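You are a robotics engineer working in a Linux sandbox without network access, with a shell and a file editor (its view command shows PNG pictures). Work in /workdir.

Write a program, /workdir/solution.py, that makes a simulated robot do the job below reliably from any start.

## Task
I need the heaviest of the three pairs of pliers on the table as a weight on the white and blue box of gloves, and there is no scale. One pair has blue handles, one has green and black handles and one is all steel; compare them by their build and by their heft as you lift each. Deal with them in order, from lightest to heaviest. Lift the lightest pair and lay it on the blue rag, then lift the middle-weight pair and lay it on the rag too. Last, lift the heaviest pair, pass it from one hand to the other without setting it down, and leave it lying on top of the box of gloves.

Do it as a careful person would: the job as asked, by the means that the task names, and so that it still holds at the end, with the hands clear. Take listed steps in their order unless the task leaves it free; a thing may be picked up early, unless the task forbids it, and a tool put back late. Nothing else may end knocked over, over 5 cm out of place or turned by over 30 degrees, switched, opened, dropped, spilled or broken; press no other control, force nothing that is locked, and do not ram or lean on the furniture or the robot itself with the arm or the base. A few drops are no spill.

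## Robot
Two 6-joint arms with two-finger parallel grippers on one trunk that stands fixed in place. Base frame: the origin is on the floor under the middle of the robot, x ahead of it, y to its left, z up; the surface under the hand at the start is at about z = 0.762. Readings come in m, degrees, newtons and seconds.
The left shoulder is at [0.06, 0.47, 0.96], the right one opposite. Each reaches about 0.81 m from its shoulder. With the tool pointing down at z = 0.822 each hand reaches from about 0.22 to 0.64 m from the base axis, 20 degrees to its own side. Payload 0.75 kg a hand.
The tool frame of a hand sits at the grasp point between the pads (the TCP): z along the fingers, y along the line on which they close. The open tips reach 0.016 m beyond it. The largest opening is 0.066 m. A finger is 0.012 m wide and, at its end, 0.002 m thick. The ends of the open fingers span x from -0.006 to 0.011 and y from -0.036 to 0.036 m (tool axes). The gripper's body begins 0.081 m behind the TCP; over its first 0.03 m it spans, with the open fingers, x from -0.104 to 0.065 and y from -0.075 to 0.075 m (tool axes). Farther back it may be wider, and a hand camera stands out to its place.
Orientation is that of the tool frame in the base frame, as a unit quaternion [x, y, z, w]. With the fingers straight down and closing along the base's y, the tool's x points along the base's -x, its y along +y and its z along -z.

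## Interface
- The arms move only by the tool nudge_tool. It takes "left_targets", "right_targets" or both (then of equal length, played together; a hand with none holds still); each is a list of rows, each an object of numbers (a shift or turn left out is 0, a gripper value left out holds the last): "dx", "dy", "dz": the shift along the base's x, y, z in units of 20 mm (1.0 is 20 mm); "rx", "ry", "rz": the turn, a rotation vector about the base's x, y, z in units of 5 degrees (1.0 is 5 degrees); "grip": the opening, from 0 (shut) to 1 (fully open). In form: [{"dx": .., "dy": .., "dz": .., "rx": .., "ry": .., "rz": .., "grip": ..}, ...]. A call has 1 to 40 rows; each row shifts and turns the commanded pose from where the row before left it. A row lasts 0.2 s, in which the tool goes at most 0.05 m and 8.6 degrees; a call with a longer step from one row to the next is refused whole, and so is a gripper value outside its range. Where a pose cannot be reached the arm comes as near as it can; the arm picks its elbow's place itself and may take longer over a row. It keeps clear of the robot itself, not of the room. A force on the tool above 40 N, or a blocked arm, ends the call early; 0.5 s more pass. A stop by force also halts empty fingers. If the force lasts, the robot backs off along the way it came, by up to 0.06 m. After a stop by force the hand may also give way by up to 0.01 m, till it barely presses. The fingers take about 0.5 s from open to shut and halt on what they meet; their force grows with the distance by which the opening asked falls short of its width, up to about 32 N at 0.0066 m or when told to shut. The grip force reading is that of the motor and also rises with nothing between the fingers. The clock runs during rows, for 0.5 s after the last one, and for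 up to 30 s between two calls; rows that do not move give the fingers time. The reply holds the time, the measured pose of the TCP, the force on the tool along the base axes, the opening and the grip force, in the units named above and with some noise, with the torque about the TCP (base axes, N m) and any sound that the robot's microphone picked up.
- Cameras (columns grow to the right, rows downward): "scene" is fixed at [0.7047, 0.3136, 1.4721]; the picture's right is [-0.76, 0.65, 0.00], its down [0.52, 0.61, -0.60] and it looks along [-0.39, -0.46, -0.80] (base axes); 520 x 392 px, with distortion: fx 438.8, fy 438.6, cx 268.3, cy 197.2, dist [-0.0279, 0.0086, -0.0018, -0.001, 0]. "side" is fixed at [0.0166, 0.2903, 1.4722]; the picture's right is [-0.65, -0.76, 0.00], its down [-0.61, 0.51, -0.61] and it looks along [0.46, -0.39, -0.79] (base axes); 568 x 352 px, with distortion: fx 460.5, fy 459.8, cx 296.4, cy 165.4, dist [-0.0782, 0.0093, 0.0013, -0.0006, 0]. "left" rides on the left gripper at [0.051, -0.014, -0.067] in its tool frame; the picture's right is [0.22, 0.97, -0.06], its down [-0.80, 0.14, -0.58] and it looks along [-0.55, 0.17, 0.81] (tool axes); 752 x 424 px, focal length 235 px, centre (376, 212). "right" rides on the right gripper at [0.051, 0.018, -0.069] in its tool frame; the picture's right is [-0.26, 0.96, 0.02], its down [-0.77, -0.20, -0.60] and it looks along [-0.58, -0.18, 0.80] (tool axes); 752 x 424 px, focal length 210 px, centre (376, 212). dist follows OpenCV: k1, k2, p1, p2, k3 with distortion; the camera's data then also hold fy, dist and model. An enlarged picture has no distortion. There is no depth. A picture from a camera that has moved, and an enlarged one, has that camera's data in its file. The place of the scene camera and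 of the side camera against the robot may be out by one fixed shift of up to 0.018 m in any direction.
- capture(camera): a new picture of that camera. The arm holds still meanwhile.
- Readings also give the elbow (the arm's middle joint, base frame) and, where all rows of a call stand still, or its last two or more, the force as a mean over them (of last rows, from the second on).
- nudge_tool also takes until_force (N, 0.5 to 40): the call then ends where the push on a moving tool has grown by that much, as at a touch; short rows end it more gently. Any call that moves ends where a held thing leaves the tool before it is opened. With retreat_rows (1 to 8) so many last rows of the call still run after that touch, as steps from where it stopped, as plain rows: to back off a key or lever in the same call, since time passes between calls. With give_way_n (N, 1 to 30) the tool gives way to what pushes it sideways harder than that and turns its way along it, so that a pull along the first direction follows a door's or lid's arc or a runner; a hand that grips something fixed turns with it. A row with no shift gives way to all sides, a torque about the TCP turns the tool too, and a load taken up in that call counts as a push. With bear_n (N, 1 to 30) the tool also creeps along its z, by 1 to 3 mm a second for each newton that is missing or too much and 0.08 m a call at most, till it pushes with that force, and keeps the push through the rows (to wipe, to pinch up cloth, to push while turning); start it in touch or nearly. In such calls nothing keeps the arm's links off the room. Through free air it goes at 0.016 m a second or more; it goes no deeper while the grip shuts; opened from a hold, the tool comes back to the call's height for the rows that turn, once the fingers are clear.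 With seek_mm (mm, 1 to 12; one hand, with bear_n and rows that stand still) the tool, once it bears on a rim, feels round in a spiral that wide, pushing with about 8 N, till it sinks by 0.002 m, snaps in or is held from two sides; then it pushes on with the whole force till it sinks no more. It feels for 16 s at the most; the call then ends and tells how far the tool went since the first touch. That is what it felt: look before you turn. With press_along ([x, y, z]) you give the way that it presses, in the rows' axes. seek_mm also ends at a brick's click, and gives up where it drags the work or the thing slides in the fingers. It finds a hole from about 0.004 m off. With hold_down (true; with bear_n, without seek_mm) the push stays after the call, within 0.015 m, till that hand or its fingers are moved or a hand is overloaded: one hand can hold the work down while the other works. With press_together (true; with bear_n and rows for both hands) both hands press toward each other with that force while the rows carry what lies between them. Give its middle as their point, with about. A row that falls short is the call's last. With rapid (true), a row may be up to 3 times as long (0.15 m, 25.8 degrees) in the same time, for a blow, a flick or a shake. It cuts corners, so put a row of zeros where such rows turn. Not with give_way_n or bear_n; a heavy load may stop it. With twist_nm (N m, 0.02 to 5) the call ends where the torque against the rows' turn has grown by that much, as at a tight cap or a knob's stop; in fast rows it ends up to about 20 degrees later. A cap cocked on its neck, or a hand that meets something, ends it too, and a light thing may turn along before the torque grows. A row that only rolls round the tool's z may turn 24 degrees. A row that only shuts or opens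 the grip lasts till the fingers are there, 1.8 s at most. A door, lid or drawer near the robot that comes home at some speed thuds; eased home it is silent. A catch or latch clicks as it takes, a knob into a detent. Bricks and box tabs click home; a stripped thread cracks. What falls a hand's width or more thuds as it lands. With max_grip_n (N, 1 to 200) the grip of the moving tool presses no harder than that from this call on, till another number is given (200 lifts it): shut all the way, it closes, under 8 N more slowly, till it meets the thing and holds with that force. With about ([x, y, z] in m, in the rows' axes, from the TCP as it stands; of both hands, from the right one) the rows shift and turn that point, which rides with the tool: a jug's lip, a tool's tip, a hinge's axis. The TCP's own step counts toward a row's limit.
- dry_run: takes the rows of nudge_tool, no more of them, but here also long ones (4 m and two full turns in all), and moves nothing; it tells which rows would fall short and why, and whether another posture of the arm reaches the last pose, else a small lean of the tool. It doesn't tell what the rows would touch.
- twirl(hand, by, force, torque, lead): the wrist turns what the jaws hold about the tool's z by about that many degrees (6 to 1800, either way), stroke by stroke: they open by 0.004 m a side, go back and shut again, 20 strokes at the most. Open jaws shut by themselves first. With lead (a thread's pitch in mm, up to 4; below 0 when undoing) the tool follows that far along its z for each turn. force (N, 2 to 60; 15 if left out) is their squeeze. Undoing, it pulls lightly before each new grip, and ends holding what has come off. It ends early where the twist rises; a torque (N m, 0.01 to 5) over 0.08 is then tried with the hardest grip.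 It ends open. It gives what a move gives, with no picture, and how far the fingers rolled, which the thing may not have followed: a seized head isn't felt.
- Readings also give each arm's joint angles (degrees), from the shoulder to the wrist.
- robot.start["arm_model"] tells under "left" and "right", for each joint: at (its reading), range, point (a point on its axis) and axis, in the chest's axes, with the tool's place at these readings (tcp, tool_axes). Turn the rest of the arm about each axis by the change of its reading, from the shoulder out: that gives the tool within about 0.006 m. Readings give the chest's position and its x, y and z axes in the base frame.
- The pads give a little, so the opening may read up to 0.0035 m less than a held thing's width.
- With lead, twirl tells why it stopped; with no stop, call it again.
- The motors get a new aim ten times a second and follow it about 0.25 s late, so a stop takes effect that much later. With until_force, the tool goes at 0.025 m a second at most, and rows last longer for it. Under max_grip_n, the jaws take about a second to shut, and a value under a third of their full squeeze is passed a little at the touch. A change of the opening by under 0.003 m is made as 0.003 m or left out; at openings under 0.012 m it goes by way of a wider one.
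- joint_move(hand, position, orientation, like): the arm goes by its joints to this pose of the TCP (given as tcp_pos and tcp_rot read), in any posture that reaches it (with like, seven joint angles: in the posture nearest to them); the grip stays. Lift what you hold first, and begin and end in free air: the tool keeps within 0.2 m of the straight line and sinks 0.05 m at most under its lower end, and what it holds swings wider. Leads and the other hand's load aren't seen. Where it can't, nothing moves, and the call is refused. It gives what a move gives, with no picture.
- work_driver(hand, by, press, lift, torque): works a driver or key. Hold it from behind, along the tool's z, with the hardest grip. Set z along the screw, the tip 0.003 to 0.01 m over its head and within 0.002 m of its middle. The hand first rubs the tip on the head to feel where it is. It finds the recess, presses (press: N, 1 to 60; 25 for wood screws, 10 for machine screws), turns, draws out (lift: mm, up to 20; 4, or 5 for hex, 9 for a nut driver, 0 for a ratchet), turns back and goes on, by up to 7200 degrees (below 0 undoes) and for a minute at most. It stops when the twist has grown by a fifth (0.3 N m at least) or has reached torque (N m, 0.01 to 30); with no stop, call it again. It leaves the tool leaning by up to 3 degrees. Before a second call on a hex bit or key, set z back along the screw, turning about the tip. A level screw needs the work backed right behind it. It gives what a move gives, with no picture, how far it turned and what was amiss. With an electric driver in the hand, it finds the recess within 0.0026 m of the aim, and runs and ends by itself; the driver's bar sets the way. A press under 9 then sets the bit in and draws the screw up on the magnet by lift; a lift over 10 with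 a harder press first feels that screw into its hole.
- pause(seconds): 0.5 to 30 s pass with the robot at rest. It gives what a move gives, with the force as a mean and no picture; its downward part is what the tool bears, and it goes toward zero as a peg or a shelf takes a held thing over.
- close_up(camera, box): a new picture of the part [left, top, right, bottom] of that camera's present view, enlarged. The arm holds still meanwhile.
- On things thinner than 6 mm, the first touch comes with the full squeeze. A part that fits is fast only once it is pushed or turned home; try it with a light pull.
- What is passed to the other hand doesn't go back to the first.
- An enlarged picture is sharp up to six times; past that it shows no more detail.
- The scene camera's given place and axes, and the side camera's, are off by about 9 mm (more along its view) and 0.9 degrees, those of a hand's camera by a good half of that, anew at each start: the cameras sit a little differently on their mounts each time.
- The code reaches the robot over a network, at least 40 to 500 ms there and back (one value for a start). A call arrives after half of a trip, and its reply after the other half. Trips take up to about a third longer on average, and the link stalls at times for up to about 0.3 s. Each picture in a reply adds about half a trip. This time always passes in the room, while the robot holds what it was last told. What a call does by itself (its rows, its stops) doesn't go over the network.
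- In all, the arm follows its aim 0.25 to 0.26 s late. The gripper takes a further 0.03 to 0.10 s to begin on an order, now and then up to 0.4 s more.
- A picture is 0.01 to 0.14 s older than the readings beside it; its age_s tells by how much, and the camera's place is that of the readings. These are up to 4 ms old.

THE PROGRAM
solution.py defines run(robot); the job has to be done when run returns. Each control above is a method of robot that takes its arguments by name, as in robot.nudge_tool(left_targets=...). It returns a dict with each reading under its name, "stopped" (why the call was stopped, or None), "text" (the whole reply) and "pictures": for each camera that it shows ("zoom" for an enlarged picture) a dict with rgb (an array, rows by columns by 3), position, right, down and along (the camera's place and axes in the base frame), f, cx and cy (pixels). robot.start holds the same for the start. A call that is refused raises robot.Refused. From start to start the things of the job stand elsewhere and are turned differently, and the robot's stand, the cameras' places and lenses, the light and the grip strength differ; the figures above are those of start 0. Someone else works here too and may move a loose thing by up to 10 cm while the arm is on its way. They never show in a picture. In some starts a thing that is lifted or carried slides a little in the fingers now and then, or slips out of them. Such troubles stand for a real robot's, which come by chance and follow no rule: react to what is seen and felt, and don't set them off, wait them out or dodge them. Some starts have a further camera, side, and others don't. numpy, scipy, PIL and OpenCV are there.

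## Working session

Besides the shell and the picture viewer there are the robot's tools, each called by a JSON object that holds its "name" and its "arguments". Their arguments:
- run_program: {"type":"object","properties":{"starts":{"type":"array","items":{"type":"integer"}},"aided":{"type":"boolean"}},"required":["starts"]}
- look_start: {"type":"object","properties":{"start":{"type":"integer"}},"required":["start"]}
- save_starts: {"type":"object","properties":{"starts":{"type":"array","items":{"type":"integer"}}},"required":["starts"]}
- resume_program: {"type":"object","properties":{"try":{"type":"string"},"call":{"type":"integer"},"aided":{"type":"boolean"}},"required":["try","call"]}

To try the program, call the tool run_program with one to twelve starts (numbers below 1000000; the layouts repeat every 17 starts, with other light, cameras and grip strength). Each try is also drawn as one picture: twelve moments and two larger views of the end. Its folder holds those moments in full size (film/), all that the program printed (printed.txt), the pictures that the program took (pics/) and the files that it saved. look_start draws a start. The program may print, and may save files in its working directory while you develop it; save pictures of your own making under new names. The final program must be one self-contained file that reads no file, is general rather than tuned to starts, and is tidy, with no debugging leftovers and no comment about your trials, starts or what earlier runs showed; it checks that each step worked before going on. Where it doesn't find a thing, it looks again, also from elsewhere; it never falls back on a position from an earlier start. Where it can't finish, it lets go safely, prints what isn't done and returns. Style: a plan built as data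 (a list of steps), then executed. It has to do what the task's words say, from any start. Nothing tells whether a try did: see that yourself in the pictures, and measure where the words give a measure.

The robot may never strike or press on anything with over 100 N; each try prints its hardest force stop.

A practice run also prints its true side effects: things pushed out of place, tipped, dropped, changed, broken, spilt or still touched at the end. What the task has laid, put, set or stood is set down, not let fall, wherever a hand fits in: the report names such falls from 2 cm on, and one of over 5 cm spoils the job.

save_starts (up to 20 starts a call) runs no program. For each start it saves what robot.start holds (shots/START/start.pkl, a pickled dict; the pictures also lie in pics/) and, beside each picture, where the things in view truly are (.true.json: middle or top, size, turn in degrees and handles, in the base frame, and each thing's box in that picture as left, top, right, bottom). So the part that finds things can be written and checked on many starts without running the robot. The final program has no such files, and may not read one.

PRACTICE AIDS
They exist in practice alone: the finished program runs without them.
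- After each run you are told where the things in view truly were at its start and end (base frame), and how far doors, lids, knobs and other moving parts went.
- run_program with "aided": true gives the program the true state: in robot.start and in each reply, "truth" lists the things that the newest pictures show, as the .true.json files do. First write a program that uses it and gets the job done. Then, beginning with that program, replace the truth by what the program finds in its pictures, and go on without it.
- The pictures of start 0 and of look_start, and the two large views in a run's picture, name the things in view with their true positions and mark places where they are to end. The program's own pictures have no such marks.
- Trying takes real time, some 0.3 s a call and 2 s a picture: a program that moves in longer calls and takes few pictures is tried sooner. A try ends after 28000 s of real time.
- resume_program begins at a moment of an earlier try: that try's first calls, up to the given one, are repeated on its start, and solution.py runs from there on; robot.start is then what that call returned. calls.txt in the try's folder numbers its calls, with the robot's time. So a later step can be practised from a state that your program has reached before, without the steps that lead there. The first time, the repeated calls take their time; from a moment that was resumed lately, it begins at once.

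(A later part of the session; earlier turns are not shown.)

{"name": "run_program", "arguments": {"starts": [19,20,21,23,24,27], "aided": true}}

```text
start 19: the program ran to its end; ended at 759 s after 376 calls; force stops 0; side effects: none; picture: runs/011_start19/film.png
truly, at the start (base frame, m): small blue pliers middle [0.402, 0.109, 0.77], turned 3.0 degrees; blue rag middle [0.352, 0.212, 0.769], its own corners [[0.256, 0.276, 0.769], [0.288, 0.121, 0.769], [0.442, 0.151, 0.772], [0.411, 0.305, 0.769]], 100% lying open; green handled pliers middle [0.291, -0.053, 0.771], turned 91.0 degrees; multitool pliers middle [0.517, 0.126, 0.774], turned 24.0 degrees; box of nitrile gloves middle [0.457, -0.108, 0.799], turned -1.0 degrees; green handled pliers handle middle [0.28, -0.045, 0.771], turned to 0.0 degrees (shut 0.0, open 32.0); cleaner spray trigger middle [0.615, 0.289, 0.946], turned to -0.0 degrees (shut 0.0, open 20.0); small blue pliers handle middle [0.411, 0.12, 0.77], turned to 0.0 degrees (shut 0.0, open 32.0); cleaner spray middle [0.608, 0.259, 0.878], turned -104.0 degrees; medium flat screwdriver bit middle [0.482, -0.271, 0.771], turned 140.0 degrees; folded used tissue middle [0.407, -0.324, 0.77], its own corners [[0.397, -0.292, 0.768], [0.395, -0.292, 0.769], [0.395, -0.293, 0.769], [0.398, -0.292, 0.77]], 29% lying open; multitool handle middle [0.558, 0.091, 0.774], turned to 0.0 degrees (shut 42.0, open 0.0); bit extension middle [0.505, -0.294, 0.772], turned -82.0 degrees; jar lid middle [0.676, 0.142, 0.861], turned -99.0 degrees; sandpaper sheet middle [0.566, -0.255, 0.766], its own corners [[0.559, -0.199, 0.766], [0.51, -0.266, 0.766], [0.572, -0.312, 0.766], [0.622, -0.245, 0.766]], 100% lying open;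 open reel housing middle [0.466, -0.375, 0.777], turned -111.0 degrees
truly, at the end (base frame, m): small blue pliers middle [0.337, 0.252, 0.774], turned -158.0 degrees; blue rag middle [0.351, 0.212, 0.769], its own corners [[0.255, 0.275, 0.769], [0.288, 0.121, 0.769], [0.442, 0.152, 0.772], [0.409, 0.305, 0.769]], 100% lying open; green handled pliers middle [0.369, 0.212, 0.775], turned -122.0 degrees; multitool pliers middle [0.466, -0.094, 0.84], turned -158.0 degrees; box of nitrile gloves middle [0.457, -0.108, 0.799], turned -1.0 degrees; greasy tissue shred middle [0.323, -0.489, 0.771], turned -124.0 degrees; greasy tissue wad middle [0.358, -0.508, 0.771]; sandpaper strip middle [0.337, -0.518, 0.768], turned -120.0 degrees; greasy tissue shred middle [0.38, -0.463, 0.771], turned -167.0 degrees; sandpaper strip middle [0.37, -0.486, 0.768], turned -132.0 degrees; red screwdriver middle [0.394, -0.535, 0.774], turned -173.0 degrees; greasy tissue shred middle [0.398, -0.493, 0.771], turned -166.0 degrees; aluminium work tray middle [0.407, -0.443, 0.778], turned -85.0 degrees; sandpaper strip middle [0.334, -0.556, 0.769], turned -49.0 degrees; greasy tissue shred middle [0.415, -0.446, 0.77], turned 169.0 degrees; sandpaper strip middle [0.318, -0.561, 0.768], turned -96.0 degrees
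truly, parts that move: green handled pliers handle turns from 0 (shut) to 32 (open) degrees: 0 at the start, 0 to 0 on the way, -0 at the end; cleaner spray trigger turns from 0 (shut) to 20 (open) degrees: -0 at the start, -0 to -0 on the way, -0 at the end; small blue pliers handle turns from 0 (shut) to 32 (open) degrees: 0 at the start, 0 to 0 on the way, -0 at the end; multitool handle turns from 42 (shut) to 0 (open) degrees: 0 at the start, 0 to 40.8 on the way, 36.5 at the end; black reel crank turns from 0 (shut) to 360 (open) degrees: 0 at the start, 0 to 0 on the way, 0 at the end; black reel rotor turns from 0 (shut) to 360 (open) degrees: 0 at the start, 0 to 0 on the way, 0 at the end; black reel spool turns from 0 (shut) to 360 (open) degrees: -0 at the start, -0 to -0 on the way, -0 at the end; black reel bail turns from 0 (shut) to 100 (open) degrees: 0 at the start, 0 to 0 on the way, 0 at the end

start 20: the program ran to its end; ended at 380 s after 235 calls; force stops 0; side effects: none; picture: runs/011_start20/film.png
truly, at the start (base frame, m): small blue pliers middle [0.438, -0.034, 0.759], turned 85.0 degrees; blue rag middle [0.441, 0.181, 0.759], its own corners [[0.358, 0.26, 0.758], [0.362, 0.102, 0.759], [0.519, 0.104, 0.762], [0.516, 0.261, 0.759]], 100% lying open; green handled pliers middle [0.398, 0.027, 0.76], turned 82.0 degrees; multitool pliers middle [0.619, 0.088, 0.763], turned 118.0 degrees; box of nitrile gloves middle [0.49, -0.177, 0.788], turned -171.0 degrees; green handled pliers handle middle [0.388, 0.038, 0.76], turned to 0.0 degrees (shut 0.0, open 32.0); small blue pliers handle middle [0.428, -0.024, 0.759], turned to 0.0 degrees (shut 0.0, open 32.0); medium flat screwdriver bit middle [0.482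, -0.318, 0.761], turned 130.0 degrees; folded used tissue middle [0.399, -0.357, 0.76], its own corners [[0.395, -0.324, 0.758], [0.393, -0.324, 0.758], [0.392, -0.324, 0.759], [0.395, -0.324, 0.759]], 29% lying open; large cross screwdriver bit middle [0.487, -0.344, 0.761], turned 180.0 degrees; bit extension middle [0.501, -0.346, 0.762], turned -93.0 degrees; cleaner spray middle [0.655, 0.236, 0.868], turned -143.0 degrees; cleaner spray trigger middle [0.679, 0.254, 0.936], turned to -0.0 degrees (shut 0.0, open 20.0); sandpaper sheet middle [0.567, -0.318, 0.756], its own corners [[0.571, -0.261, 0.756], [0.51, -0.318, 0.756], [0.564, -0.375, 0.756], [0.624, -0.318, 0.756]], 100% lying open; open reel housing middle [0.448, -0.418, 0.766], turned -121.0 degrees; black reel crank middle [0.641, -0.185, 0.767], turned to 0.0 degrees (shut 0.0, open 360.0)
truly, at the end (base frame, m): small blue pliers middle [0.408, 0.18, 0.764], turned 88.0 degrees; blue rag middle [0.441, 0.181, 0.758], its own corners [[0.358, 0.26, 0.758], [0.362, 0.102, 0.759], [0.519, 0.104, 0.762], [0.515, 0.261, 0.759]], 100% lying open; green handled pliers middle [0.476, 0.187, 0.764], turned 109.0 degrees; multitool pliers middle [0.486, -0.149, 0.829], turned -146.0 degrees; box of nitrile gloves middle [0.49, -0.177, 0.788], turned -171.0 degrees; greasy tissue shred middle [0.348, -0.489, 0.761], turned -177.0 degrees; greasy tissue shred middle [0.286, -0.504, 0.76], turned -135.0 degrees; aluminium work tray middle [0.378, -0.474, 0.768], turned -95.0 degrees; sandpaper strip middle [0.333, -0.51, 0.758], turned -142.0 degrees; greasy tissue wad middle [0.318, -0.529, 0.761]; greasy tissue shred middle [0.385, -0.478, 0.759], turned 158.0 degrees; greasy tissue shred middle [0.36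, -0.521, 0.761], turned -176.0 degrees; sandpaper strip middle [0.296, -0.535, 0.758], turned -131.0 degrees; red screwdriver middle [0.348, -0.562, 0.764], turned 177.0 degrees; sandpaper strip middle [0.379, -0.512, 0.758], turned -164.0 degrees; spool shaft middle [0.393, -0.522, 0.759], turned -145.0 degrees
truly, parts that move: green handled pliers handle turns from 0 (shut) to 32 (open) degrees: 0 at the start, 0 to 0 on the way, -0 at the end; small blue pliers handle turns from 0 (shut) to 32 (open) degrees: 0 at the start, 0 to 0 on the way, -0 at the end; cleaner spray trigger turns from 0 (shut) to 20 (open) degrees: -0 at the start, -0 to -0 on the way, -0 at the end; black reel crank turns from 0 (shut) to 360 (open) degrees: 0 at the start, 0 to 0 on the way, 0 at the end; multitool handle turns from 42 (shut) to 0 (open) degrees: 0 at the start, 0 to 2.7 on the way, 2.6 at the end; gold spooled reel crank turns from 0 (shut) to 360 (open) degrees: 0 at the start, 0 to 0 on the way, 0 at the end; black reel rotor turns from 0 (shut) to 360 (open) degrees: 0 at the start, 0 to 0 on the way, 0 at the end; black reel bail turns from 0 (shut) to 100 (open) degrees: 0 at the start, 0 to 0 on the way, 0 at the end

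start 21: the program ran to its end; ended at 396 s after 228 calls; force stops 0; side effects: none; picture: runs/011_start21/film.png
truly, at the start (base frame, m): small blue pliers middle [0.386, 0.004, 0.764], turned 78.0 degrees; blue rag middle [0.371, 0.169, 0.763], its own corners [[0.285, 0.244, 0.763], [0.297, 0.087, 0.763], [0.453, 0.097, 0.766], [0.442, 0.253, 0.763]], 100% lying open; green handled pliers middle [0.273, -0.017, 0.765], turned 83.0 degrees; multitool pliers middle [0.525, 0.092, 0.768], turned 2.0 degrees; box of nitrile gloves middle [0.41, -0.177, 0.793], turned -91.0 degrees; green handled pliers handle middle [0.263, -0.007, 0.765], turned to 0.0 degrees (shut 0.0, open 32.0); small blue pliers handle middle [0.378, 0.015, 0.764], turned to 0.0 degrees (shut 0.0, open 32.0); cleaner spray trigger middle [0.625, 0.234, 0.94], turned to -0.0 degrees (shut 0.0, open 20.0); multitool handle middle [0.549, 0.044, 0.768], turned to 0.0 degrees (shut 42.0, open 0.0); cleaner spray middle [0.609, 0.208, 0.872], turned -121.0 degrees; folded used tissue middle [0.356, -0.369, 0.764], its own corners [[0.351, -0.336, 0.762], [0.348, -0.337, 0.763], [0.348, -0.337, 0.763], [0.351, -0.337, 0.764]], 29% lying open; large cross screwdriver bit middle [0.443, -0.352, 0.765], turned -177.0 degrees; bit extension middle [0.457, -0.353, 0.766], turned -90.0 degrees; sandpaper sheet middle [0.522, -0.322, 0.76], its own corners [[0.523, -0.265, 0.76], [0.466, -0.325, 0.76], [0.522, -0.379, 0.76], [0.579, -0.319, 0.76]], 100% lying open; open reel housing middle [0.408, -0.428, 0.771], turned -118.0 degrees; black reel crank middle [0.651, -0.243, 0.771], turned to 0.0 degrees (shut 0.0, open 360.0)
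truly, at the end (base frame, m): small blue pliers middle [0.331, 0.171, 0.768], turned -66.0 degrees; blue rag middle [0.37, 0.171, 0.763], its own corners [[0.285, 0.244, 0.763], [0.297, 0.087, 0.763], [0.453, 0.104, 0.766], [0.437, 0.258, 0.763]], 100% lying open; green handled pliers middle [0.407, 0.175, 0.769], turned 101.0 degrees; multitool pliers middle [0.431, -0.188, 0.834], turned 105.0 degrees; box of nitrile gloves middle [0.41, -0.177, 0.793], turned -91.0 degrees; aluminium work tray middle [0.341, -0.488, 0.772], turned -92.0 degrees; greasy tissue shred middle [0.311, -0.504, 0.765], turned -174.0 degrees; greasy tissue shred middle [0.348, -0.492, 0.764], turned 161.0 degrees; cover screw middle [0.359, -0.484, 0.764], turned -162.0 degrees; cover screw middle [0.369, -0.479, 0.764], turned 163.0 degrees; sandpaper strip middle [0.298, -0.526, 0.762], turned -140.0 degrees; greasy tissue shred middle [0.325, -0.536, 0.765], turned -173.0 degrees; sandpaper strip middle [0.344, -0.525, 0.762], turned -161.0 degrees; greasy tissue wad middle [0.284, -0.546, 0.765]; greasy tissue shred middle [0.251, -0.522, 0.765], turned -132.0 degrees; spool shaft middle [0.358, -0.535, 0.764], turned -142.0 degrees
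truly, parts that move: green handled pliers handle turns from 0 (shut) to 32 (open) degrees: 0 at the start, 0 to 0 on the way, -0 at the end; small blue pliers handle turns from 0 (shut) to 32 (open) degrees: 0 at the start, 0 to 0 on the way, -0 at the end; cleaner spray trigger turns from 0 (shut) to 20 (open) degrees: -0 at the start, -0 to -0 on the way, -0 at the end; multitool handle turns from 42 (shut) to 0 (open) degrees: 0 at the start, 0 to 15.8 on the way, 0.3 at the end; black reel crank turns from 0 (shut) to 360 (open) degrees: 0 at the start, 0 to 0 on the way, 0 at the end; gold spooled reel crank turns from 0 (shut) to 360 (open) degrees: 0 at the start, 0 to 0 on the way, 0 at the end

start 23: the program ran to its end; ended at 420 s after 264 calls; force stops 0; side effects: none; picture: runs/011_start23/film.png
truly, at the start (base frame, m): small blue pliers middle [0.402, 0.061, 0.767], turned -152.0 degrees; blue rag middle [0.46, 0.218, 0.766], its own corners [[0.375, 0.294, 0.766], [0.384, 0.137, 0.766], [0.538, 0.144, 0.768], [0.533, 0.3, 0.766]], 100% lying open; green handled pliers middle [0.442, -0.014, 0.768], turned 5.0 degrees; multitool pliers middle [0.626, 0.097, 0.771], turned -167.0 degrees; box of nitrile gloves middle [0.517, -0.139, 0.796], turned 168.0 degrees; green handled pliers handle middle [0.45, -0.002, 0.768], turned to 0.0 degrees (shut 0.0, open 32.0); small blue pliers handle middle [0.399, 0.048, 0.767], turned to 0.0 degrees (shut 0.0, open 32.0); folded used tissue middle [0.434, -0.321, 0.767], its own corners [[0.43, -0.288, 0.765], [0.427, -0.288, 0.766], [0.427, -0.288, 0.766], [0.43, -0.288, 0.767]], 29% lying open; medium flat screwdriver bit middle [0.516, -0.28, 0.768], turned 131.0 degrees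; large cross screwdriver bit middle [0.522, -0.305, 0.768], turned -178.0 degrees; bit extension middle [0.536, -0.306, 0.769], turned -91.0 degrees; multitool handle middle [0.593, 0.139, 0.771], turned to 0.0 degrees (shut 42.0, open 0.0); open reel housing middle [0.485, -0.38, 0.774], turned -119.0 degrees; sandpaper sheet middle [0.602, -0.277, 0.763], its own corners [[0.603, -0.22, 0.763], [0.545, -0.279, 0.763], [0.6, -0.334, 0.763], [0.659, -0.275, 0.763]], 100% lying open; black reel crank middle [0.656, -0.185, 0.774], turned to 0.0 degrees (shut 0.0, open 360.0); greasy tissue shred middle [0.59, -0.322, 0.765], turned -6.0 degrees
truly, at the end (base frame, m): small blue pliers middle [0.422, 0.223, 0.771], turned -70.0 degrees; blue rag middle [0.46, 0.218, 0.766], its own corners [[0.375, 0.295, 0.766], [0.383, 0.138, 0.766], [0.538, 0.144, 0.77], [0.532, 0.3, 0.766]], 100% lying open; green handled pliers middle [0.481, 0.226, 0.772], turned 89.0 degrees; multitool pliers middle [0.498, -0.156, 0.837], turned -8.0 degrees; box of nitrile gloves middle [0.517, -0.139, 0.796], turned 168.0 degrees; greasy tissue shred middle [0.326, -0.471, 0.768], turned -133.0 degrees; greasy tissue wad middle [0.359, -0.496, 0.768]; sandpaper strip middle [0.337, -0.502, 0.765], turned -129.0 degrees; red screwdriver middle [0.39, -0.527, 0.771], turned 178.0 degrees; sandpaper strip middle [0.374, -0.476, 0.765], turned -141.0 degrees; greasy tissue shred middle [0.387, -0.454, 0.768], turned -176.0 degrees; sandpaper strip middle [0.327, -0.539, 0.766], turned -57.0 degrees; greasy tissue shred middle [0.4, -0.486, 0.768], turned -174.0 degrees; sandpaper strip middle [0.311, -0.542, 0.765], turned -105.0 degrees; sandpaper strip middle [0.336, -0.546, 0.765], turned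 -167.0 degrees; sandpaper strip middle [0.306, -0.553, 0.766], turned -64.0 degrees
truly, parts that move: green handled pliers handle turns from 0 (shut) to 32 (open) degrees: 0 at the start, 0 to 1.7 on the way, -0 at the end; small blue pliers handle turns from 0 (shut) to 32 (open) degrees: 0 at the start, 0 to 0 on the way, -0 at the end; multitool handle turns from 42 (shut) to 0 (open) degrees: 0 at the start, 0 to 42 on the way, 41 at the end; black reel crank turns from 0 (shut) to 360 (open) degrees: 0 at the start, 0 to 0 on the way, 0 at the end; cleaner spray trigger turns from 0 (shut) to 20 (open) degrees: -0 at the start, -0 to -0 on the way, -0 at the end; black reel bail turns from 0 (shut) to 100 (open) degrees: 0 at the start, 0 to 0 on the way, 0 at the end; black reel rotor turns from 0 (shut) to 360 (open) degrees: 0 at the start, 0 to 0 on the way, 0 at the end

start 24: the program ran to its end; ended at 434 s after 248 calls; force stops 0; side effects: none; picture: runs/011_start24/film.png
truly, at the start (base frame, m): small blue pliers middle [0.411, 0.028, 0.765], turned -72.0 degrees; blue rag middle [0.405, 0.192, 0.764], its own corners [[0.319, 0.268, 0.764], [0.33, 0.111, 0.764], [0.486, 0.119, 0.767], [0.476, 0.276, 0.765]], 100% lying open; green handled pliers middle [0.302, 0.012, 0.766], turned 61.0 degrees; multitool pliers middle [0.601, 0.126, 0.769], turned 86.0 degrees; box of nitrile gloves middle [0.415, -0.148, 0.794], turned -174.0 degrees; cleaner spray trigger middle [0.623, 0.285, 0.941], turned to -0.0 degrees (shut 0.0, open 20.0); green handled pliers handle middle [0.296, 0.025, 0.766], turned to 0.0 degrees (shut 0.0, open 32.0); small blue pliers handle middle [0.423, 0.023, 0.765], turned to 0.0 degrees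 (shut 0.0, open 32.0); cleaner spray middle [0.62, 0.254, 0.873], turned -96.0 degrees; multitool handle middle [0.651, 0.144, 0.769], turned to 0.0 degrees (shut 42.0, open 0.0); folded used tissue middle [0.386, -0.346, 0.765], its own corners [[0.381, -0.313, 0.763], [0.378, -0.314, 0.764], [0.378, -0.314, 0.764], [0.381, -0.314, 0.765]], 29% lying open; medium flat screwdriver bit middle [0.467, -0.304, 0.766], turned 132.0 degrees; black reel crank middle [0.595, -0.149, 0.772], turned to 0.0 degrees (shut 0.0, open 360.0); large cross screwdriver bit middle [0.473, -0.329, 0.766], turned -178.0 degrees; bit extension middle [0.487, -0.331, 0.767], turned -90.0 degrees; jar lid middle [0.769, 0.11, 0.856], turned -34.0 degrees
truly, at the end (base frame, m): small blue pliers middle [0.44, 0.196, 0.769], turned 111.0 degrees; blue rag middle [0.406, 0.195, 0.764], its own corners [[0.323, 0.27, 0.764], [0.332, 0.114, 0.764], [0.486, 0.13, 0.767], [0.477, 0.277, 0.764]], 98% lying open; green handled pliers middle [0.375, 0.185, 0.77], turned -79.0 degrees; multitool pliers middle [0.407, -0.177, 0.835], turned 25.0 degrees; box of nitrile gloves middle [0.415, -0.148, 0.794], turned -174.0 degrees; greasy tissue shred middle [0.34, -0.48, 0.766], turned -175.0 degrees; greasy tissue shred middle [0.28, -0.498, 0.766], turned -132.0 degrees; aluminium work tray middle [0.369, -0.465, 0.773], turned -92.0 degrees; sandpaper strip middle [0.327, -0.502, 0.763], turned -140.0 degrees; greasy tissue wad middle [0.312, -0.522, 0.766]; greasy tissue shred middle [0.377, -0.468, 0.765], turned 161.0 degrees; greasy tissue shred middle [0.353, -0.512, 0.766], turned -174.0 degrees; sandpaper strip middle [0.29, -0.529, 0.763], turned -128.0 degrees; red screwdriver middle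 [0.344, -0.553, 0.769], turned 179.0 degrees; sandpaper strip middle [0.372, -0.502, 0.763], turned -161.0 degrees; spool shaft middle [0.386, -0.512, 0.765], turned -142.0 degrees
truly, parts that move: cleaner spray trigger turns from 0 (shut) to 20 (open) degrees: -0 at the start, -0 to -0 on the way, -0 at the end; green handled pliers handle turns from 0 (shut) to 32 (open) degrees: 0 at the start, 0 to 0 on the way, 0 at the end; small blue pliers handle turns from 0 (shut) to 32 (open) degrees: 0 at the start, 0 to 0 on the way, -0 at the end; multitool handle turns from 42 (shut) to 0 (open) degrees: 0 at the start, 0 to 0.4 on the way, 0.1 at the end; black reel crank turns from 0 (shut) to 360 (open) degrees: 0 at the start, 0 to 0 on the way, 0 at the end; black reel rotor turns from 0 (shut) to 360 (open) degrees: 0 at the start, 0 to 0 on the way, 0 at the end; black reel spool turns from 0 (shut) to 360 (open) degrees: -0 at the start, -0 to -0 on the way, -0 at the end

start 27: the program ran to its end; ended at 568 s after 290 calls; force stops 0; side effects: none; picture: runs/011_start27/film.png
truly, at the start (base frame, m): small blue pliers middle [0.423, -0.232, 0.763], turned -27.0 degrees; blue rag middle [0.433, -0.113, 0.762], its own corners [[0.352, -0.031, 0.762], [0.352, -0.189, 0.762], [0.509, -0.191, 0.765], [0.509, -0.034, 0.763]], 100% lying open; green handled pliers middle [0.347, -0.278, 0.764], turned -95.0 degrees; multitool pliers middle [0.593, -0.257, 0.767], turned 75.0 degrees; box of nitrile gloves middle [0.471, -0.393, 0.792], turned 178.0 degrees; small blue pliers handle middle [0.435, -0.226, 0.763], turned to 0.0 degrees (shut 0.0, open 32.0); green handled pliers handle middle [0.357, -0.288, 0.764], turned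 to 0.0 degrees (shut 0.0, open 32.0); folded used tissue middle [0.377, -0.649, 0.763], its own corners [[0.374, -0.615, 0.761], [0.372, -0.616, 0.762], [0.371, -0.616, 0.762], [0.374, -0.616, 0.763]], 29% lying open; medium flat screwdriver bit middle [0.461, -0.612, 0.764], turned 128.0 degrees; large cross screwdriver bit middle [0.465, -0.638, 0.764], turned 178.0 degrees; bit extension middle [0.479, -0.64, 0.766], turned -94.0 degrees; open reel housing middle [0.425, -0.711, 0.77], turned -122.0 degrees; sandpaper sheet middle [0.547, -0.614, 0.759], its own corners [[0.551, -0.557, 0.759], [0.49, -0.613, 0.759], [0.542, -0.671, 0.759], [0.603, -0.616, 0.759]], 100% lying open; black reel crank middle [0.604, -0.518, 0.771], turned to 0.0 degrees (shut 0.0, open 360.0); aluminium work tray middle [0.353, -0.766, 0.771], turned -96.0 degrees; black reel middle [0.661, -0.524, 0.808], turned 50.0 degrees
truly, at the end (base frame, m): small blue pliers middle [0.405, -0.109, 0.767], turned 82.0 degrees; blue rag middle [0.43, -0.115, 0.762], its own corners [[0.35, -0.033, 0.762], [0.35, -0.191, 0.762], [0.506, -0.192, 0.765], [0.504, -0.036, 0.763]], 100% lying open; green handled pliers middle [0.459, -0.108, 0.768], turned 83.0 degrees; multitool pliers middle [0.449, -0.417, 0.833], turned 14.0 degrees; box of nitrile gloves middle [0.471, -0.393, 0.792], turned 178.0 degrees; multitool handle middle [0.46, -0.365, 0.833], turned to 0.6 degrees (shut 42.0, open 0.0); folded used tissue middle [0.377, -0.649, 0.763], its own corners [[0.374, -0.615, 0.761], [0.372, -0.616, 0.762], [0.371, -0.616, 0.762], [0.374, -0.616, 0.763]], 29% lying open; medium flat screwdriver bit middle [0.461, -0.612, 0.764], turned 128.0 degrees; large cross screwdriver bit middle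 [0.465, -0.638, 0.764], turned 178.0 degrees; bit extension middle [0.479, -0.64, 0.766], turned -94.0 degrees; open reel housing middle [0.425, -0.711, 0.77], turned -122.0 degrees; sandpaper sheet middle [0.547, -0.614, 0.759], its own corners [[0.551, -0.557, 0.759], [0.49, -0.613, 0.759], [0.542, -0.671, 0.759], [0.603, -0.616, 0.759]], 100% lying open; black reel crank middle [0.604, -0.518, 0.771], turned to 0.0 degrees (shut 0.0, open 360.0); greasy tissue shred middle [0.532, -0.658, 0.761], turned -9.0 degrees; aluminium work tray middle [0.353, -0.766, 0.771], turned -96.0 degrees; greasy tissue shred middle [0.36, -0.77, 0.763], turned 157.0 degrees
truly, parts that move: small blue pliers handle turns from 0 (shut) to 32 (open) degrees: 0 at the start, 0 to 0 on the way, -0 at the end; green handled pliers handle turns from 0 (shut) to 32 (open) degrees: 0 at the start, 0 to 0 on the way, -0 at the end; black reel crank turns from 0 (shut) to 360 (open) degrees: 0 at the start, 0 to 0 on the way, 0 at the end; multitool handle turns from 42 (shut) to 0 (open) degrees: 0 at the start, 0 to 3.2 on the way, 0.6 at the end; black reel bail turns from 0 (shut) to 100 (open) degrees: 0 at the start, 0 to 0 on the way, 0 at the end; cleaner spray trigger turns from 0 (shut) to 20 (open) degrees: -0 at the start, -0 to -0 on the way, -0 at the end; black reel rotor turns from 0 (shut) to 360 (open) degrees: 0 at the start, 0 to 0 on the way, 0 at the end; black reel spool turns from 0 (shut) to 360 (open) degrees: -0 at the start, -0 to -0 on the way, -0 at the end
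```

```bash
cd /workdir; for s in 19 20 21 23 24 27; do echo "== $s"; grep  'Heft\|While\|Not done\|real s\|rests' runs/011_start$s/dev.txt | cut -c1-170; done; sed -n '/take all-steel/,$p' runs/011_start19/dev.txt | grep -v 'cands\|settle\|heft\|error' | cut -c1-190
```

```text
== 19
[65] Heft of the blue-handled pliers: about 0.7 N.
[89]    rests blue-handled pliers [-7.4867 36.1698  6.3118]
[121] Heft of the green-and-black pliers: about 1.4 N.
[150]    rests green-and-black pliers [ 19.1677 -12.2723   7.2822]
[182] Heft of the all-steel pliers: about 2.5 N.
[194] While trying to pass the heaviest pliers to the other hand: the right hand did not see the all-steel pliers within its reach.
[251]    rests all-steel pliers [ -47.1139 -187.69      7.9588]
[251] While trying to lay the heaviest pliers on the box of gloves: the all-steel pliers did not come to lie on the box of gloves.
[258] While trying to lay the heaviest pliers on the box of gloves: the all-steel pliers no longer lay in the same place.
[308]    rests all-steel pliers [-2.6431  0.285  66.9158]
[314]    rests blue-handled pliers [-3.3964 34.6855  3.8246]
[314]    rests green-and-black pliers [ 21.0839 -13.263    4.5084]
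[314]    rests all-steel pliers [ -48.5273 -190.4608    8.3029]
[319] While trying to take the hands clear and check the result: the all-steel pliers no longer lay in the same place.
[327]    rests blue-handled pliers [-3.4846 34.5333  3.8081]
[327]    rests green-and-black pliers [ 20.9608 -13.3334   4.5101]
[327]    rests all-steel pliers [ -67.4668 -155.0747    7.7432]
[331] While trying to take the hands clear and check the result: the all-steel pliers no longer lay in the same place.
[337]    rests blue-handled pliers [-3.3894 34.5485  3.8094]
[337]    rests green-and-black pliers [ 21.0369 -13.2911   4.5127]
[337]    rests all-steel pliers [ -54.9205 -154.9857    7.7479]
[341] While trying to take the hands clear and check the result: the all-steel pliers no longer lay in the same place.
[347]    rests blue-handled pliers [-3.4334 34.5474  3.8079]
[347]    rests green-and-black pliers [ 21.0267 -13.3524   4.5101]
[347]    rests all-steel pliers [ -53.7888 -155.4741    7.6566]
[351] While trying to take the hands clear and check the result: the all-steel pliers no longer lay in the same place.
[357]    rests blue-handled pliers [-3.3849 34.5386  3.8103]
[357]    rests green-and-black pliers [ 20.9886 -13.3752   4.5096]
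[357]    rests all-steel pliers [ -81.6258 -156.5462    7.7183]
[361] While trying to take the hands clear and check the result: the all-steel pliers no longer lay in the same place.
[368]    rests blue-handled pliers [-3.3647 34.6067  3.8081]
[368]    rests green-and-black pliers [ 21.0607 -13.2787   4.5122]
[368]    rests all-steel pliers [ -79.0229 -152.3003    7.5542]
[372] While trying to take the hands clear and check the result: the all-steel pliers no longer lay in the same place.
[376] Not done: take the hands clear and check the result.
[376] real s 893 cpu 135
== 20
[70] Heft of the blue-handled pliers: about 0.7 N.
[93]    rests blue-handled pliers [-37.1522   1.2649   2.8488]
[123] Heft of the green-and-black pliers: about 2.9 N.
[148]    rests green-and-black pliers [28.2374 10.2842  8.2721]
[181] Heft of the all-steel pliers: about 4.3 N.
[230]    rests all-steel pliers [ 6.4203 -0.6177 73.7242]
[235]    rests blue-handled pliers [-41.1409   8.4401   3.9163]
[235]    rests green-and-black pliers [22.7117 15.5857  4.5211]
[235]    rests all-steel pliers [13.0826 -2.8706 72.6228]
[235] real s 478 cpu 48
== 21
[63] Heft of the blue-handled pliers: about 1.9 N.
[88]    rests blue-handled pliers [-34.9786   2.4176   5.1471]
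[118] Heft of the green-and-black pliers: about 1.7 N.
[141]    rests green-and-black pliers [32.3208  5.6743  9.433 ]
[176] Heft of the all-steel pliers: about 3.6 N.
[223]    rests all-steel pliers [-1.3454 -3.9938 69.7001]
[228]    rests blue-handled pliers [-30.4431  -1.7152   3.8951]
[228]    rests green-and-black pliers [36.5916  3.5454  4.4992]
[228]    rests all-steel pliers [ 7.898  -0.7107 71.9174]
[228] real s 528 cpu 40
== 23
[63] Heft of the blue-handled pliers: about 0.9 N.
[87]    rests blue-handled pliers [-31.5878   2.8692   6.5148]
[116] Heft of the green-and-black pliers: about 2.3 N.
[117] While trying to lay the middle-weight pliers on the rag: the pliers slipped out of the left hand.
[172]    rests green-and-black pliers [22.4116  9.6904  4.4821]
[203] Heft of the all-steel pliers: about 2.3 N.
[245]    rests all-steel pliers [-6.0963 15.3829 67.6691]
[251]    rests blue-handled pliers [-34.2612  11.0746   3.8394]
[251]    rests green-and-black pliers [25.908  15.6547  4.7284]
[251]    rests all-steel pliers [30.6392 90.6845  7.8354]
[256] While trying to take the hands clear and check the result: the all-steel pliers no longer lay in the same place.
[264]    rests blue-handled pliers [-33.9785  10.367    3.8376]
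[264]    rests green-and-black pliers [26.0365 15.5326  4.7283]
[264]    rests all-steel pliers [-2.0754 12.5153 74.2886]
[264] real s 537 cpu 67
== 24
[62] Heft of the blue-handled pliers: about 0.9 N.
[86]    rests blue-handled pliers [31.5919  2.7162  7.8006]
[115] Heft of the green-and-black pliers: about 1.8 N.
[138]    rests green-and-black pliers [-27.8428  -9.933    1.55  ]
[147] While trying to lift the heaviest pliers: the all-steel pliers no longer lay in the same place.
[200] Heft of the all-steel pliers: about 4.7 N.
[243]    rests all-steel pliers [ 0.8701  2.6483 71.7302]
[248]    rests blue-handled pliers [27.1817  2.4439  4.0297]
[248]    rests green-and-black pliers [-30.4198 -11.6214   4.7217]
[248]    rests all-steel pliers [ 4.5516  2.5088 74.4583]
[248] real s 574 cpu 69
== 27
[59] Heft of the blue-handled pliers: about 0.3 N.
[82]    rests blue-handled pliers [-31.8481   3.4128   0.6527]
[110] Heft of the green-and-black pliers: about 1.3 N.
[134]    rests green-and-black pliers [27.3465 13.2246  4.4639]
[183] Heft of the all-steel pliers: about 4.4 N.
[286]    rests all-steel pliers [14.174  -1.4023 75.44  ]
[290]    rests blue-handled pliers [-33.6379   4.9572   3.9339]
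[290]    rests green-and-black pliers [22.9631 11.7609  4.6183]
[290]    rests all-steel pliers [18.284   2.8449 75.5976]
[290] real s 679 cpu 51
[150]    take all-steel pliers 3.1 ('left', 'at 23,-23 lean -12 cant 0 half -1 spare 24 camx 0.8')
[158]    look ('all-steel pliers', 0) (array([  3.7, -10.3, -12.7,   0. ,   0. ,   1. ]), 'hinge 0 m 1.10 sh 1.00')
[160]    look ('all-steel pliers', 0) (array([ 1. , -2.2,  2.7,  0. ,  0. , -0. ]), 'hinge 0 m 1.13 sh 0.86')
[160]    note all-steel pliers [0.5051 0.1102 0.7762] 32 size 0.980 hinge 0 m 1.13 sh 0.86
[173]    feel [21.2 17.8 16.  11.   6.3  6.2  3.5 -0.6 -2.3 -3.9 -4.  -4.1] [-0.7 -0.1  4.1 -0.  -0.  -0.1] [ 14.7 -12.3   6.9]
[175]    clasp 0.0143 0.0147 32.9
[182] Heft of the all-steel pliers: about 2.5 N.
[182] Done: lift the heaviest pliers.
[183]    look ('all-steel pliers', 0) (array([ 2.9, -1. , -0.2,  1.9,  1.9, -2.5]), 'hinge 0 m 1.19 sh 0.66')
[183]    meeting 2.19 (array([0.3859, 0.0375, 0.9828]), array([ 0.0011, -0.9981,  0.0622]), 'at 25,-25 lean 0 cant 0 half -1 spare 20 camx -0.7')
[189]    look ('all-steel pliers', 0) None
[194]    look ('all-steel pliers', 1) None
[194] While trying to pass the heaviest pliers to the other hand: the right hand did not see the all-steel pliers within its reach.
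[197]    look ('all-steel pliers', 0) (array([-1.7, -0. , -0.4, -5.6, -2.3,  1.2]), 'hinge 0 m 0.66 sh 0.65')
[197]    meeting 4.09 (array([0.3825, 0.0498, 1.0233]), array([ 0.1479, -0.9651,  0.2163]), 'at 34,-33 lean -12 cant 0 half -1 spare 20 camx 0.7')
[204]    look ('all-steel pliers', 0) (array([ 1.2, -0.1,  0.4,  4. , -1.1,  0.1]), 'hinge 0 m 1.08 sh 0.65')
[209]    look ('all-steel pliers', 1) (array([ 0.6, -7.3, -9.3,  5.3, -2.7, -2.6]), 'hinge 0 m 0.90 sh 0.96')
[211]    look ('all-steel pliers', 1) (array([-4.8, -4.3,  5. , -7.8, -6.3, -2.1]), 'hinge 0 m 0.83 sh 0.77')
[219]    clasp 0.0138 0.0137 33.1
[221] Done: pass the heaviest pliers to the other hand.
[229]    look ('all-steel pliers', 1) (array([ 3.2, -1.9,  1.7,  4.9, -3.1, -3.2]), 'hinge 0 m 0.91 sh 0.40')
[231]    look ('box of gloves', 0) (array([ 6.1,  5.2, -2.6,  0. ,  0. ,  1.2]), 'hinge 0 m 0.73 sh 0.43')
[234]    look ('box of gloves', 0) (array([-0.3, -1.9, -0.8,  0. ,  0. , -0.2]), 'hinge 0 m 1.07 sh 0.40')
[234]    note box of gloves [ 0.4525 -0.0949  0.7762] 0 size 0.968 hinge 0 m 1.07 sh 0.40
[245]    feel [13.6 12.3  8.1  6.2  2.7  0.9 -1.6 -2.4 -2.6 -3. ] [-1.3 -0.7  3.  -0.1  0.4  0. ] [1.8 0.6 4.9]
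[246]    note all-steel pliers [ 0.4178 -0.1107  0.8375] 12 size 0.980 hinge 0 m 0.91 sh 0.40
[250]    look ('box of gloves', 0) (array([ 0.5,  1.9,  1.2,  0. ,  0. , -0.1]), 'hinge 0 m 0.92 sh 0.91')
[250]    note box of gloves [ 0.4525 -0.0949  0.7762] 0 size 0.968 hinge 0 m 0.92 sh 0.91
[250]    look ('all-steel pliers', 1) None
[251]    note all-steel pliers [ 0.4295 -0.2574  0.7762] -143 size 0.995 hinge 0 m 0.73 sh 0.87
[251]    rests all-steel pliers [ -47.1139 -187.69      7.9588]
[251] While trying to lay the heaviest pliers on the box of gloves: the all-steel pliers did not come to lie on the box of gloves.
[253]    take all-steel pliers 0.29 ('right', 'at 22,22 lean 0 cant 0 half 1 spare 24 camx -0.8')
[258]    look ('all-steel pliers', 1) None
[258] While trying to lay the heaviest pliers on the box of gloves: the all-steel pliers no longer lay in the same place.
[262]    note all-steel pliers [ 0.4175 -0.1112  0.8401] -12 size 0.978 hinge -38 m 0.85 sh 1.00
[262]    take all-steel pliers 0.88 ('right', 'at 31,-15 lean -12 cant 0 half -1 spare 24 camx -0.9')
[266]    look ('all-steel pliers', 1) (array([-2.8,  3.7, -5.3,  0. ,  0. ,  2.5]), 'hinge -38 m 0.90 sh 0.96')
[268]    look ('all-steel pliers', 1) (array([ 1. , -1.2, -1.1,  0. ,  0. ,  0.7]), 'hinge -38 m 0.83 sh 0.79')
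[268]    note all-steel pliers [ 0.4173 -0.1136  0.8401] -9 size 0.978 hinge -38 m 0.83 sh 0.79
[280]    feel [21.3 17.6 14.5 10.2  7.4  5.   2.2 -0.9 -1.8 -2.1 -2.1] [-0.7  0.2  2.1 -0.2  0.2 -0.1] [ 3.5  1.  10.3]
[282]    clasp 0.0139 0.0132 32.7
[288]    look ('all-steel pliers', 1) (array([ 0.3,  0.5,  2.9,  3.4,  5.3, -1.6]), 'hinge -36 m 0.94 sh 0.59')
[290]    look ('box of gloves', 0) (array([ 2.3,  1.4,  5.4,  0. ,  0. , -0.1]), 'hinge 0 m 1.24 sh 0.36')
[293]    look ('box of gloves', 0) (array([-0.2, -1.2, -3.2,  0. ,  0. ,  0. ]), 'hinge 0 m 1.27 sh 0.35')
[293]    note box of gloves [ 0.4525 -0.0949  0.7762] 0 size 0.968 hinge 0 m 1.27 sh 0.35
[303]    feel [12.9  7.8  2.4  1.6 -0.  -3.  -3.1 -3.1 -5.  -5. ] [-0.1 -0.3  5.  -0.1  0.2 -0.1] [-16.1 -19.2  -1.2]
[304]    note all-steel pliers [ 0.4917 -0.0941  0.8372] 179 size 0.978 hinge -36 m 0.94 sh 0.59
[308]    look ('box of gloves', 0) (array([-1.6,  1.3,  1.3,  0. ,  0. ,  0.1]), 'hinge 0 m 1.17 sh 0.73')
[308]    note box of gloves [ 0.4525 -0.0949  0.7762] 0 size 0.968 hinge 0 m 1.17 sh 0.73
[308]    look ('all-steel pliers', 1) (array([ 0.4, -1.6, -2.2, -0. ,  0. , -2. ]), 'hinge -36 m 0.90 sh 0.90')
[308]    note all-steel pliers [ 0.4914 -0.094   0.835 ] 177 size 0.978 hinge -36 m 0.90 sh 0.90
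[308]    rests all-steel pliers [-2.6431  0.285  66.9158]
[308] Done: lay the heaviest pliers on the box of gloves.
[313]    note blue-handled pliers [0.3601 0.2614 0.7762] -156 size 0.981 hinge 0 m 1.04 sh 1.00
[313]    note green-and-black pliers [0.3872 0.2337 0.7762] -120 size 0.980 hinge 0 m 1.04 sh 1.00
[313]    note blue rag [0.3507 0.2194 0.7762] 12 size 1.002 hinge 0 m 0.96 sh 1.00
[314]    note all-steel pliers [ 0.4292 -0.2569  0.7762] -144 size 1.038 hinge 0 m 0.73 sh 0.82
[314]    note box of gloves [ 0.4508 -0.0919  0.7762] 0 size 1.021 hinge 0 m 1.12 sh 1.00
[314]    rests blue-handled pliers [-3.3964 34.6855  3.8246]
[314]    rests green-and-black pliers [ 21.0839 -13.263    4.5084]
[314]    rests all-steel pliers [ -48.5273 -190.4608    8.3029]
[314]    take all-steel pliers 0.29 ('right', 'at 23,23 lean 0 cant 0 half 1 spare 24 camx -0.8')
[319]    look ('all-steel pliers', 1) None
[319] While trying to take the hands clear and check the result: the all-steel pliers no longer lay in the same place.
[325]    note blue-handled pliers [0.3601 0.2614 0.7762] -156 size 0.976 hinge 0 m 1.04 sh 1.00
[325]    note green-and-black pliers [0.3872 0.2338 0.7762] -120 size 0.980 hinge 0 m 1.04 sh 1.00
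[325]    note blue rag [0.3508 0.2196 0.7762] 12 size 1.003 hinge 0 m 0.96 sh 1.00
[326]    note all-steel pliers [ 0.3511 -0.2453  0.7762] 1 size 0.968 hinge -42 m 0.71 sh 1.00
[327]    note box of gloves [ 0.4604 -0.0919  0.7762] 0 size 1.022 hinge 0 m 1.06 sh 1.00
[327]    rests blue-handled pliers [-3.4846 34.5333  3.8081]
[327]    rests green-and-black pliers [ 20.9608 -13.3334   4.5101]
[327]    rests all-steel pliers [ -67.4668 -155.0747    7.7432]
[327]    take all-steel pliers 1.32 ('right', 'at 33,-14 lean -12 cant 0 half -1 spare 10 camx -0.9')
[331]    look ('all-steel pliers', 0) None
[331] While trying to take the hands clear and check the result: the all-steel pliers no longer lay in the same place.
[336]    note blue-handled pliers [0.3601 0.2614 0.7762] -156 size 0.977 hinge 0 m 1.04 sh 1.00
[336]    note green-and-black pliers [0.3872 0.2338 0.7762] -120 size 0.981 hinge 0 m 1.04 sh 1.00
[336]    note blue rag [0.3507 0.2196 0.7762] 12 size 1.002 hinge 0 m 0.96 sh 1.00
[337]    note all-steel pliers [ 0.3541 -0.2453  0.7762] 1 size 0.968 hinge -42 m 0.71 sh 1.00
[337]    note box of gloves [ 0.4508 -0.0919  0.7762] 0 size 1.022 hinge 0 m 0.98 sh 0.74
[337]    rests blue-handled pliers [-3.3894 34.5485  3.8094]
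[337]    rests green-and-black pliers [ 21.0369 -13.2911   4.5127]
[337]    rests all-steel pliers [ -54.9205 -154.9857    7.7479]
[337]    take all-steel pliers 1.33 ('right', 'at 33,-14 lean -12 cant 0 half -1 spare 10 camx -0.9')
[341]    look ('all-steel pliers', 0) None
[341] While trying to take the hands clear and check the result: the all-steel pliers no longer lay in the same place.
[346]    note blue-handled pliers [0.3601 0.2614 0.7762] -156 size 0.976 hinge 0 m 1.04 sh 1.00
[346]    note green-and-black pliers [0.3872 0.2337 0.7762] -120 size 0.980 hinge 0 m 1.03 sh 1.00
[346]    note blue rag [0.3507 0.2196 0.7762] 12 size 1.002 hinge 0 m 0.96 sh 1.00
[347]    note all-steel pliers [ 0.3557 -0.245   0.7762] -1 size 0.957 hinge -42 m 0.71 sh 1.00
[347]    note box of gloves [ 0.4507 -0.092   0.7762] 0 size 1.021 hinge 0 m 0.99 sh 0.75
[347]    rests blue-handled pliers [-3.4334 34.5474  3.8079]
[347]    rests green-and-black pliers [ 21.0267 -13.3524   4.5101]
[347]    rests all-steel pliers [ -53.7888 -155.4741    7.6566]
[347]    take all-steel pliers 1.31 ('right', 'at 33,-14 lean -12 cant 0 half -1 spare 10 camx -0.9')
[351]    look ('all-steel pliers', 0) None
[351] While trying to take the hands clear and check the result: the all-steel pliers no longer lay in the same place.
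[356]    note blue-handled pliers [0.3601 0.2614 0.7762] -156 size 0.977 hinge 0 m 1.04 sh 1.00
[356]    note green-and-black pliers [0.3871 0.2337 0.7762] -120 size 0.980 hinge 0 m 1.03 sh 1.00
[356]    note blue rag [0.3508 0.2196 0.7762] 12 size 1.002 hinge 0 m 0.96 sh 1.00
[357]    note all-steel pliers [ 0.3371 -0.2471  0.7762] 1 size 0.965 hinge -42 m 0.70 sh 1.00
[357]    note box of gloves [ 0.4603 -0.0919  0.7762] 0 size 1.021 hinge 0 m 1.00 sh 0.72
[357]    rests blue-handled pliers [-3.3849 34.5386  3.8103]
[357]    rests green-and-black pliers [ 20.9886 -13.3752   4.5096]
[357]    rests all-steel pliers [ -81.6258 -156.5462    7.7183]
[357]    take all-steel pliers 1.31 ('right', 'at 33,-14 lean -12 cant 0 half -1 spare 10 camx -0.9')
[361]    look ('all-steel pliers', 0) None
[361] While trying to take the hands clear and check the result: the all-steel pliers no longer lay in the same place.
[366]    note blue-handled pliers [0.3601 0.2614 0.7762] -156 size 0.976 hinge 0 m 1.04 sh 1.00
[366]    note green-and-black pliers [0.3872 0.2337 0.7762] -120 size 0.981 hinge 0 m 1.04 sh 1.00
[366]    note blue rag [0.3507 0.2195 0.7762] 12 size 1.003 hinge 0 m 0.96 sh 1.00
[367]    note all-steel pliers [ 0.3311 -0.2453  0.7762] 4 size 0.944 hinge -42 m 0.70 sh 1.00
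[368]    note box of gloves [ 0.4507 -0.0919  0.7762] 0 size 1.021 hinge 0 m 1.11 sh 1.00
[368]    rests blue-handled pliers [-3.3647 34.6067  3.8081]
[368]    rests green-and-black pliers [ 21.0607 -13.2787   4.5122]
[368]    rests all-steel pliers [ -79.0229 -152.3003    7.5542]
[368]    take all-steel pliers 1.42 ('right', 'at 33,-14 lean -12 cant 0 half -1 spare 10 camx -0.9')
[372]    look ('all-steel pliers', 0) None
[372] While trying to take the hands clear and check the result: the all-steel pliers no longer lay in the same place.
[376] Not done: take the hands clear and check the result.
[376] real s 893 cpu 135
```

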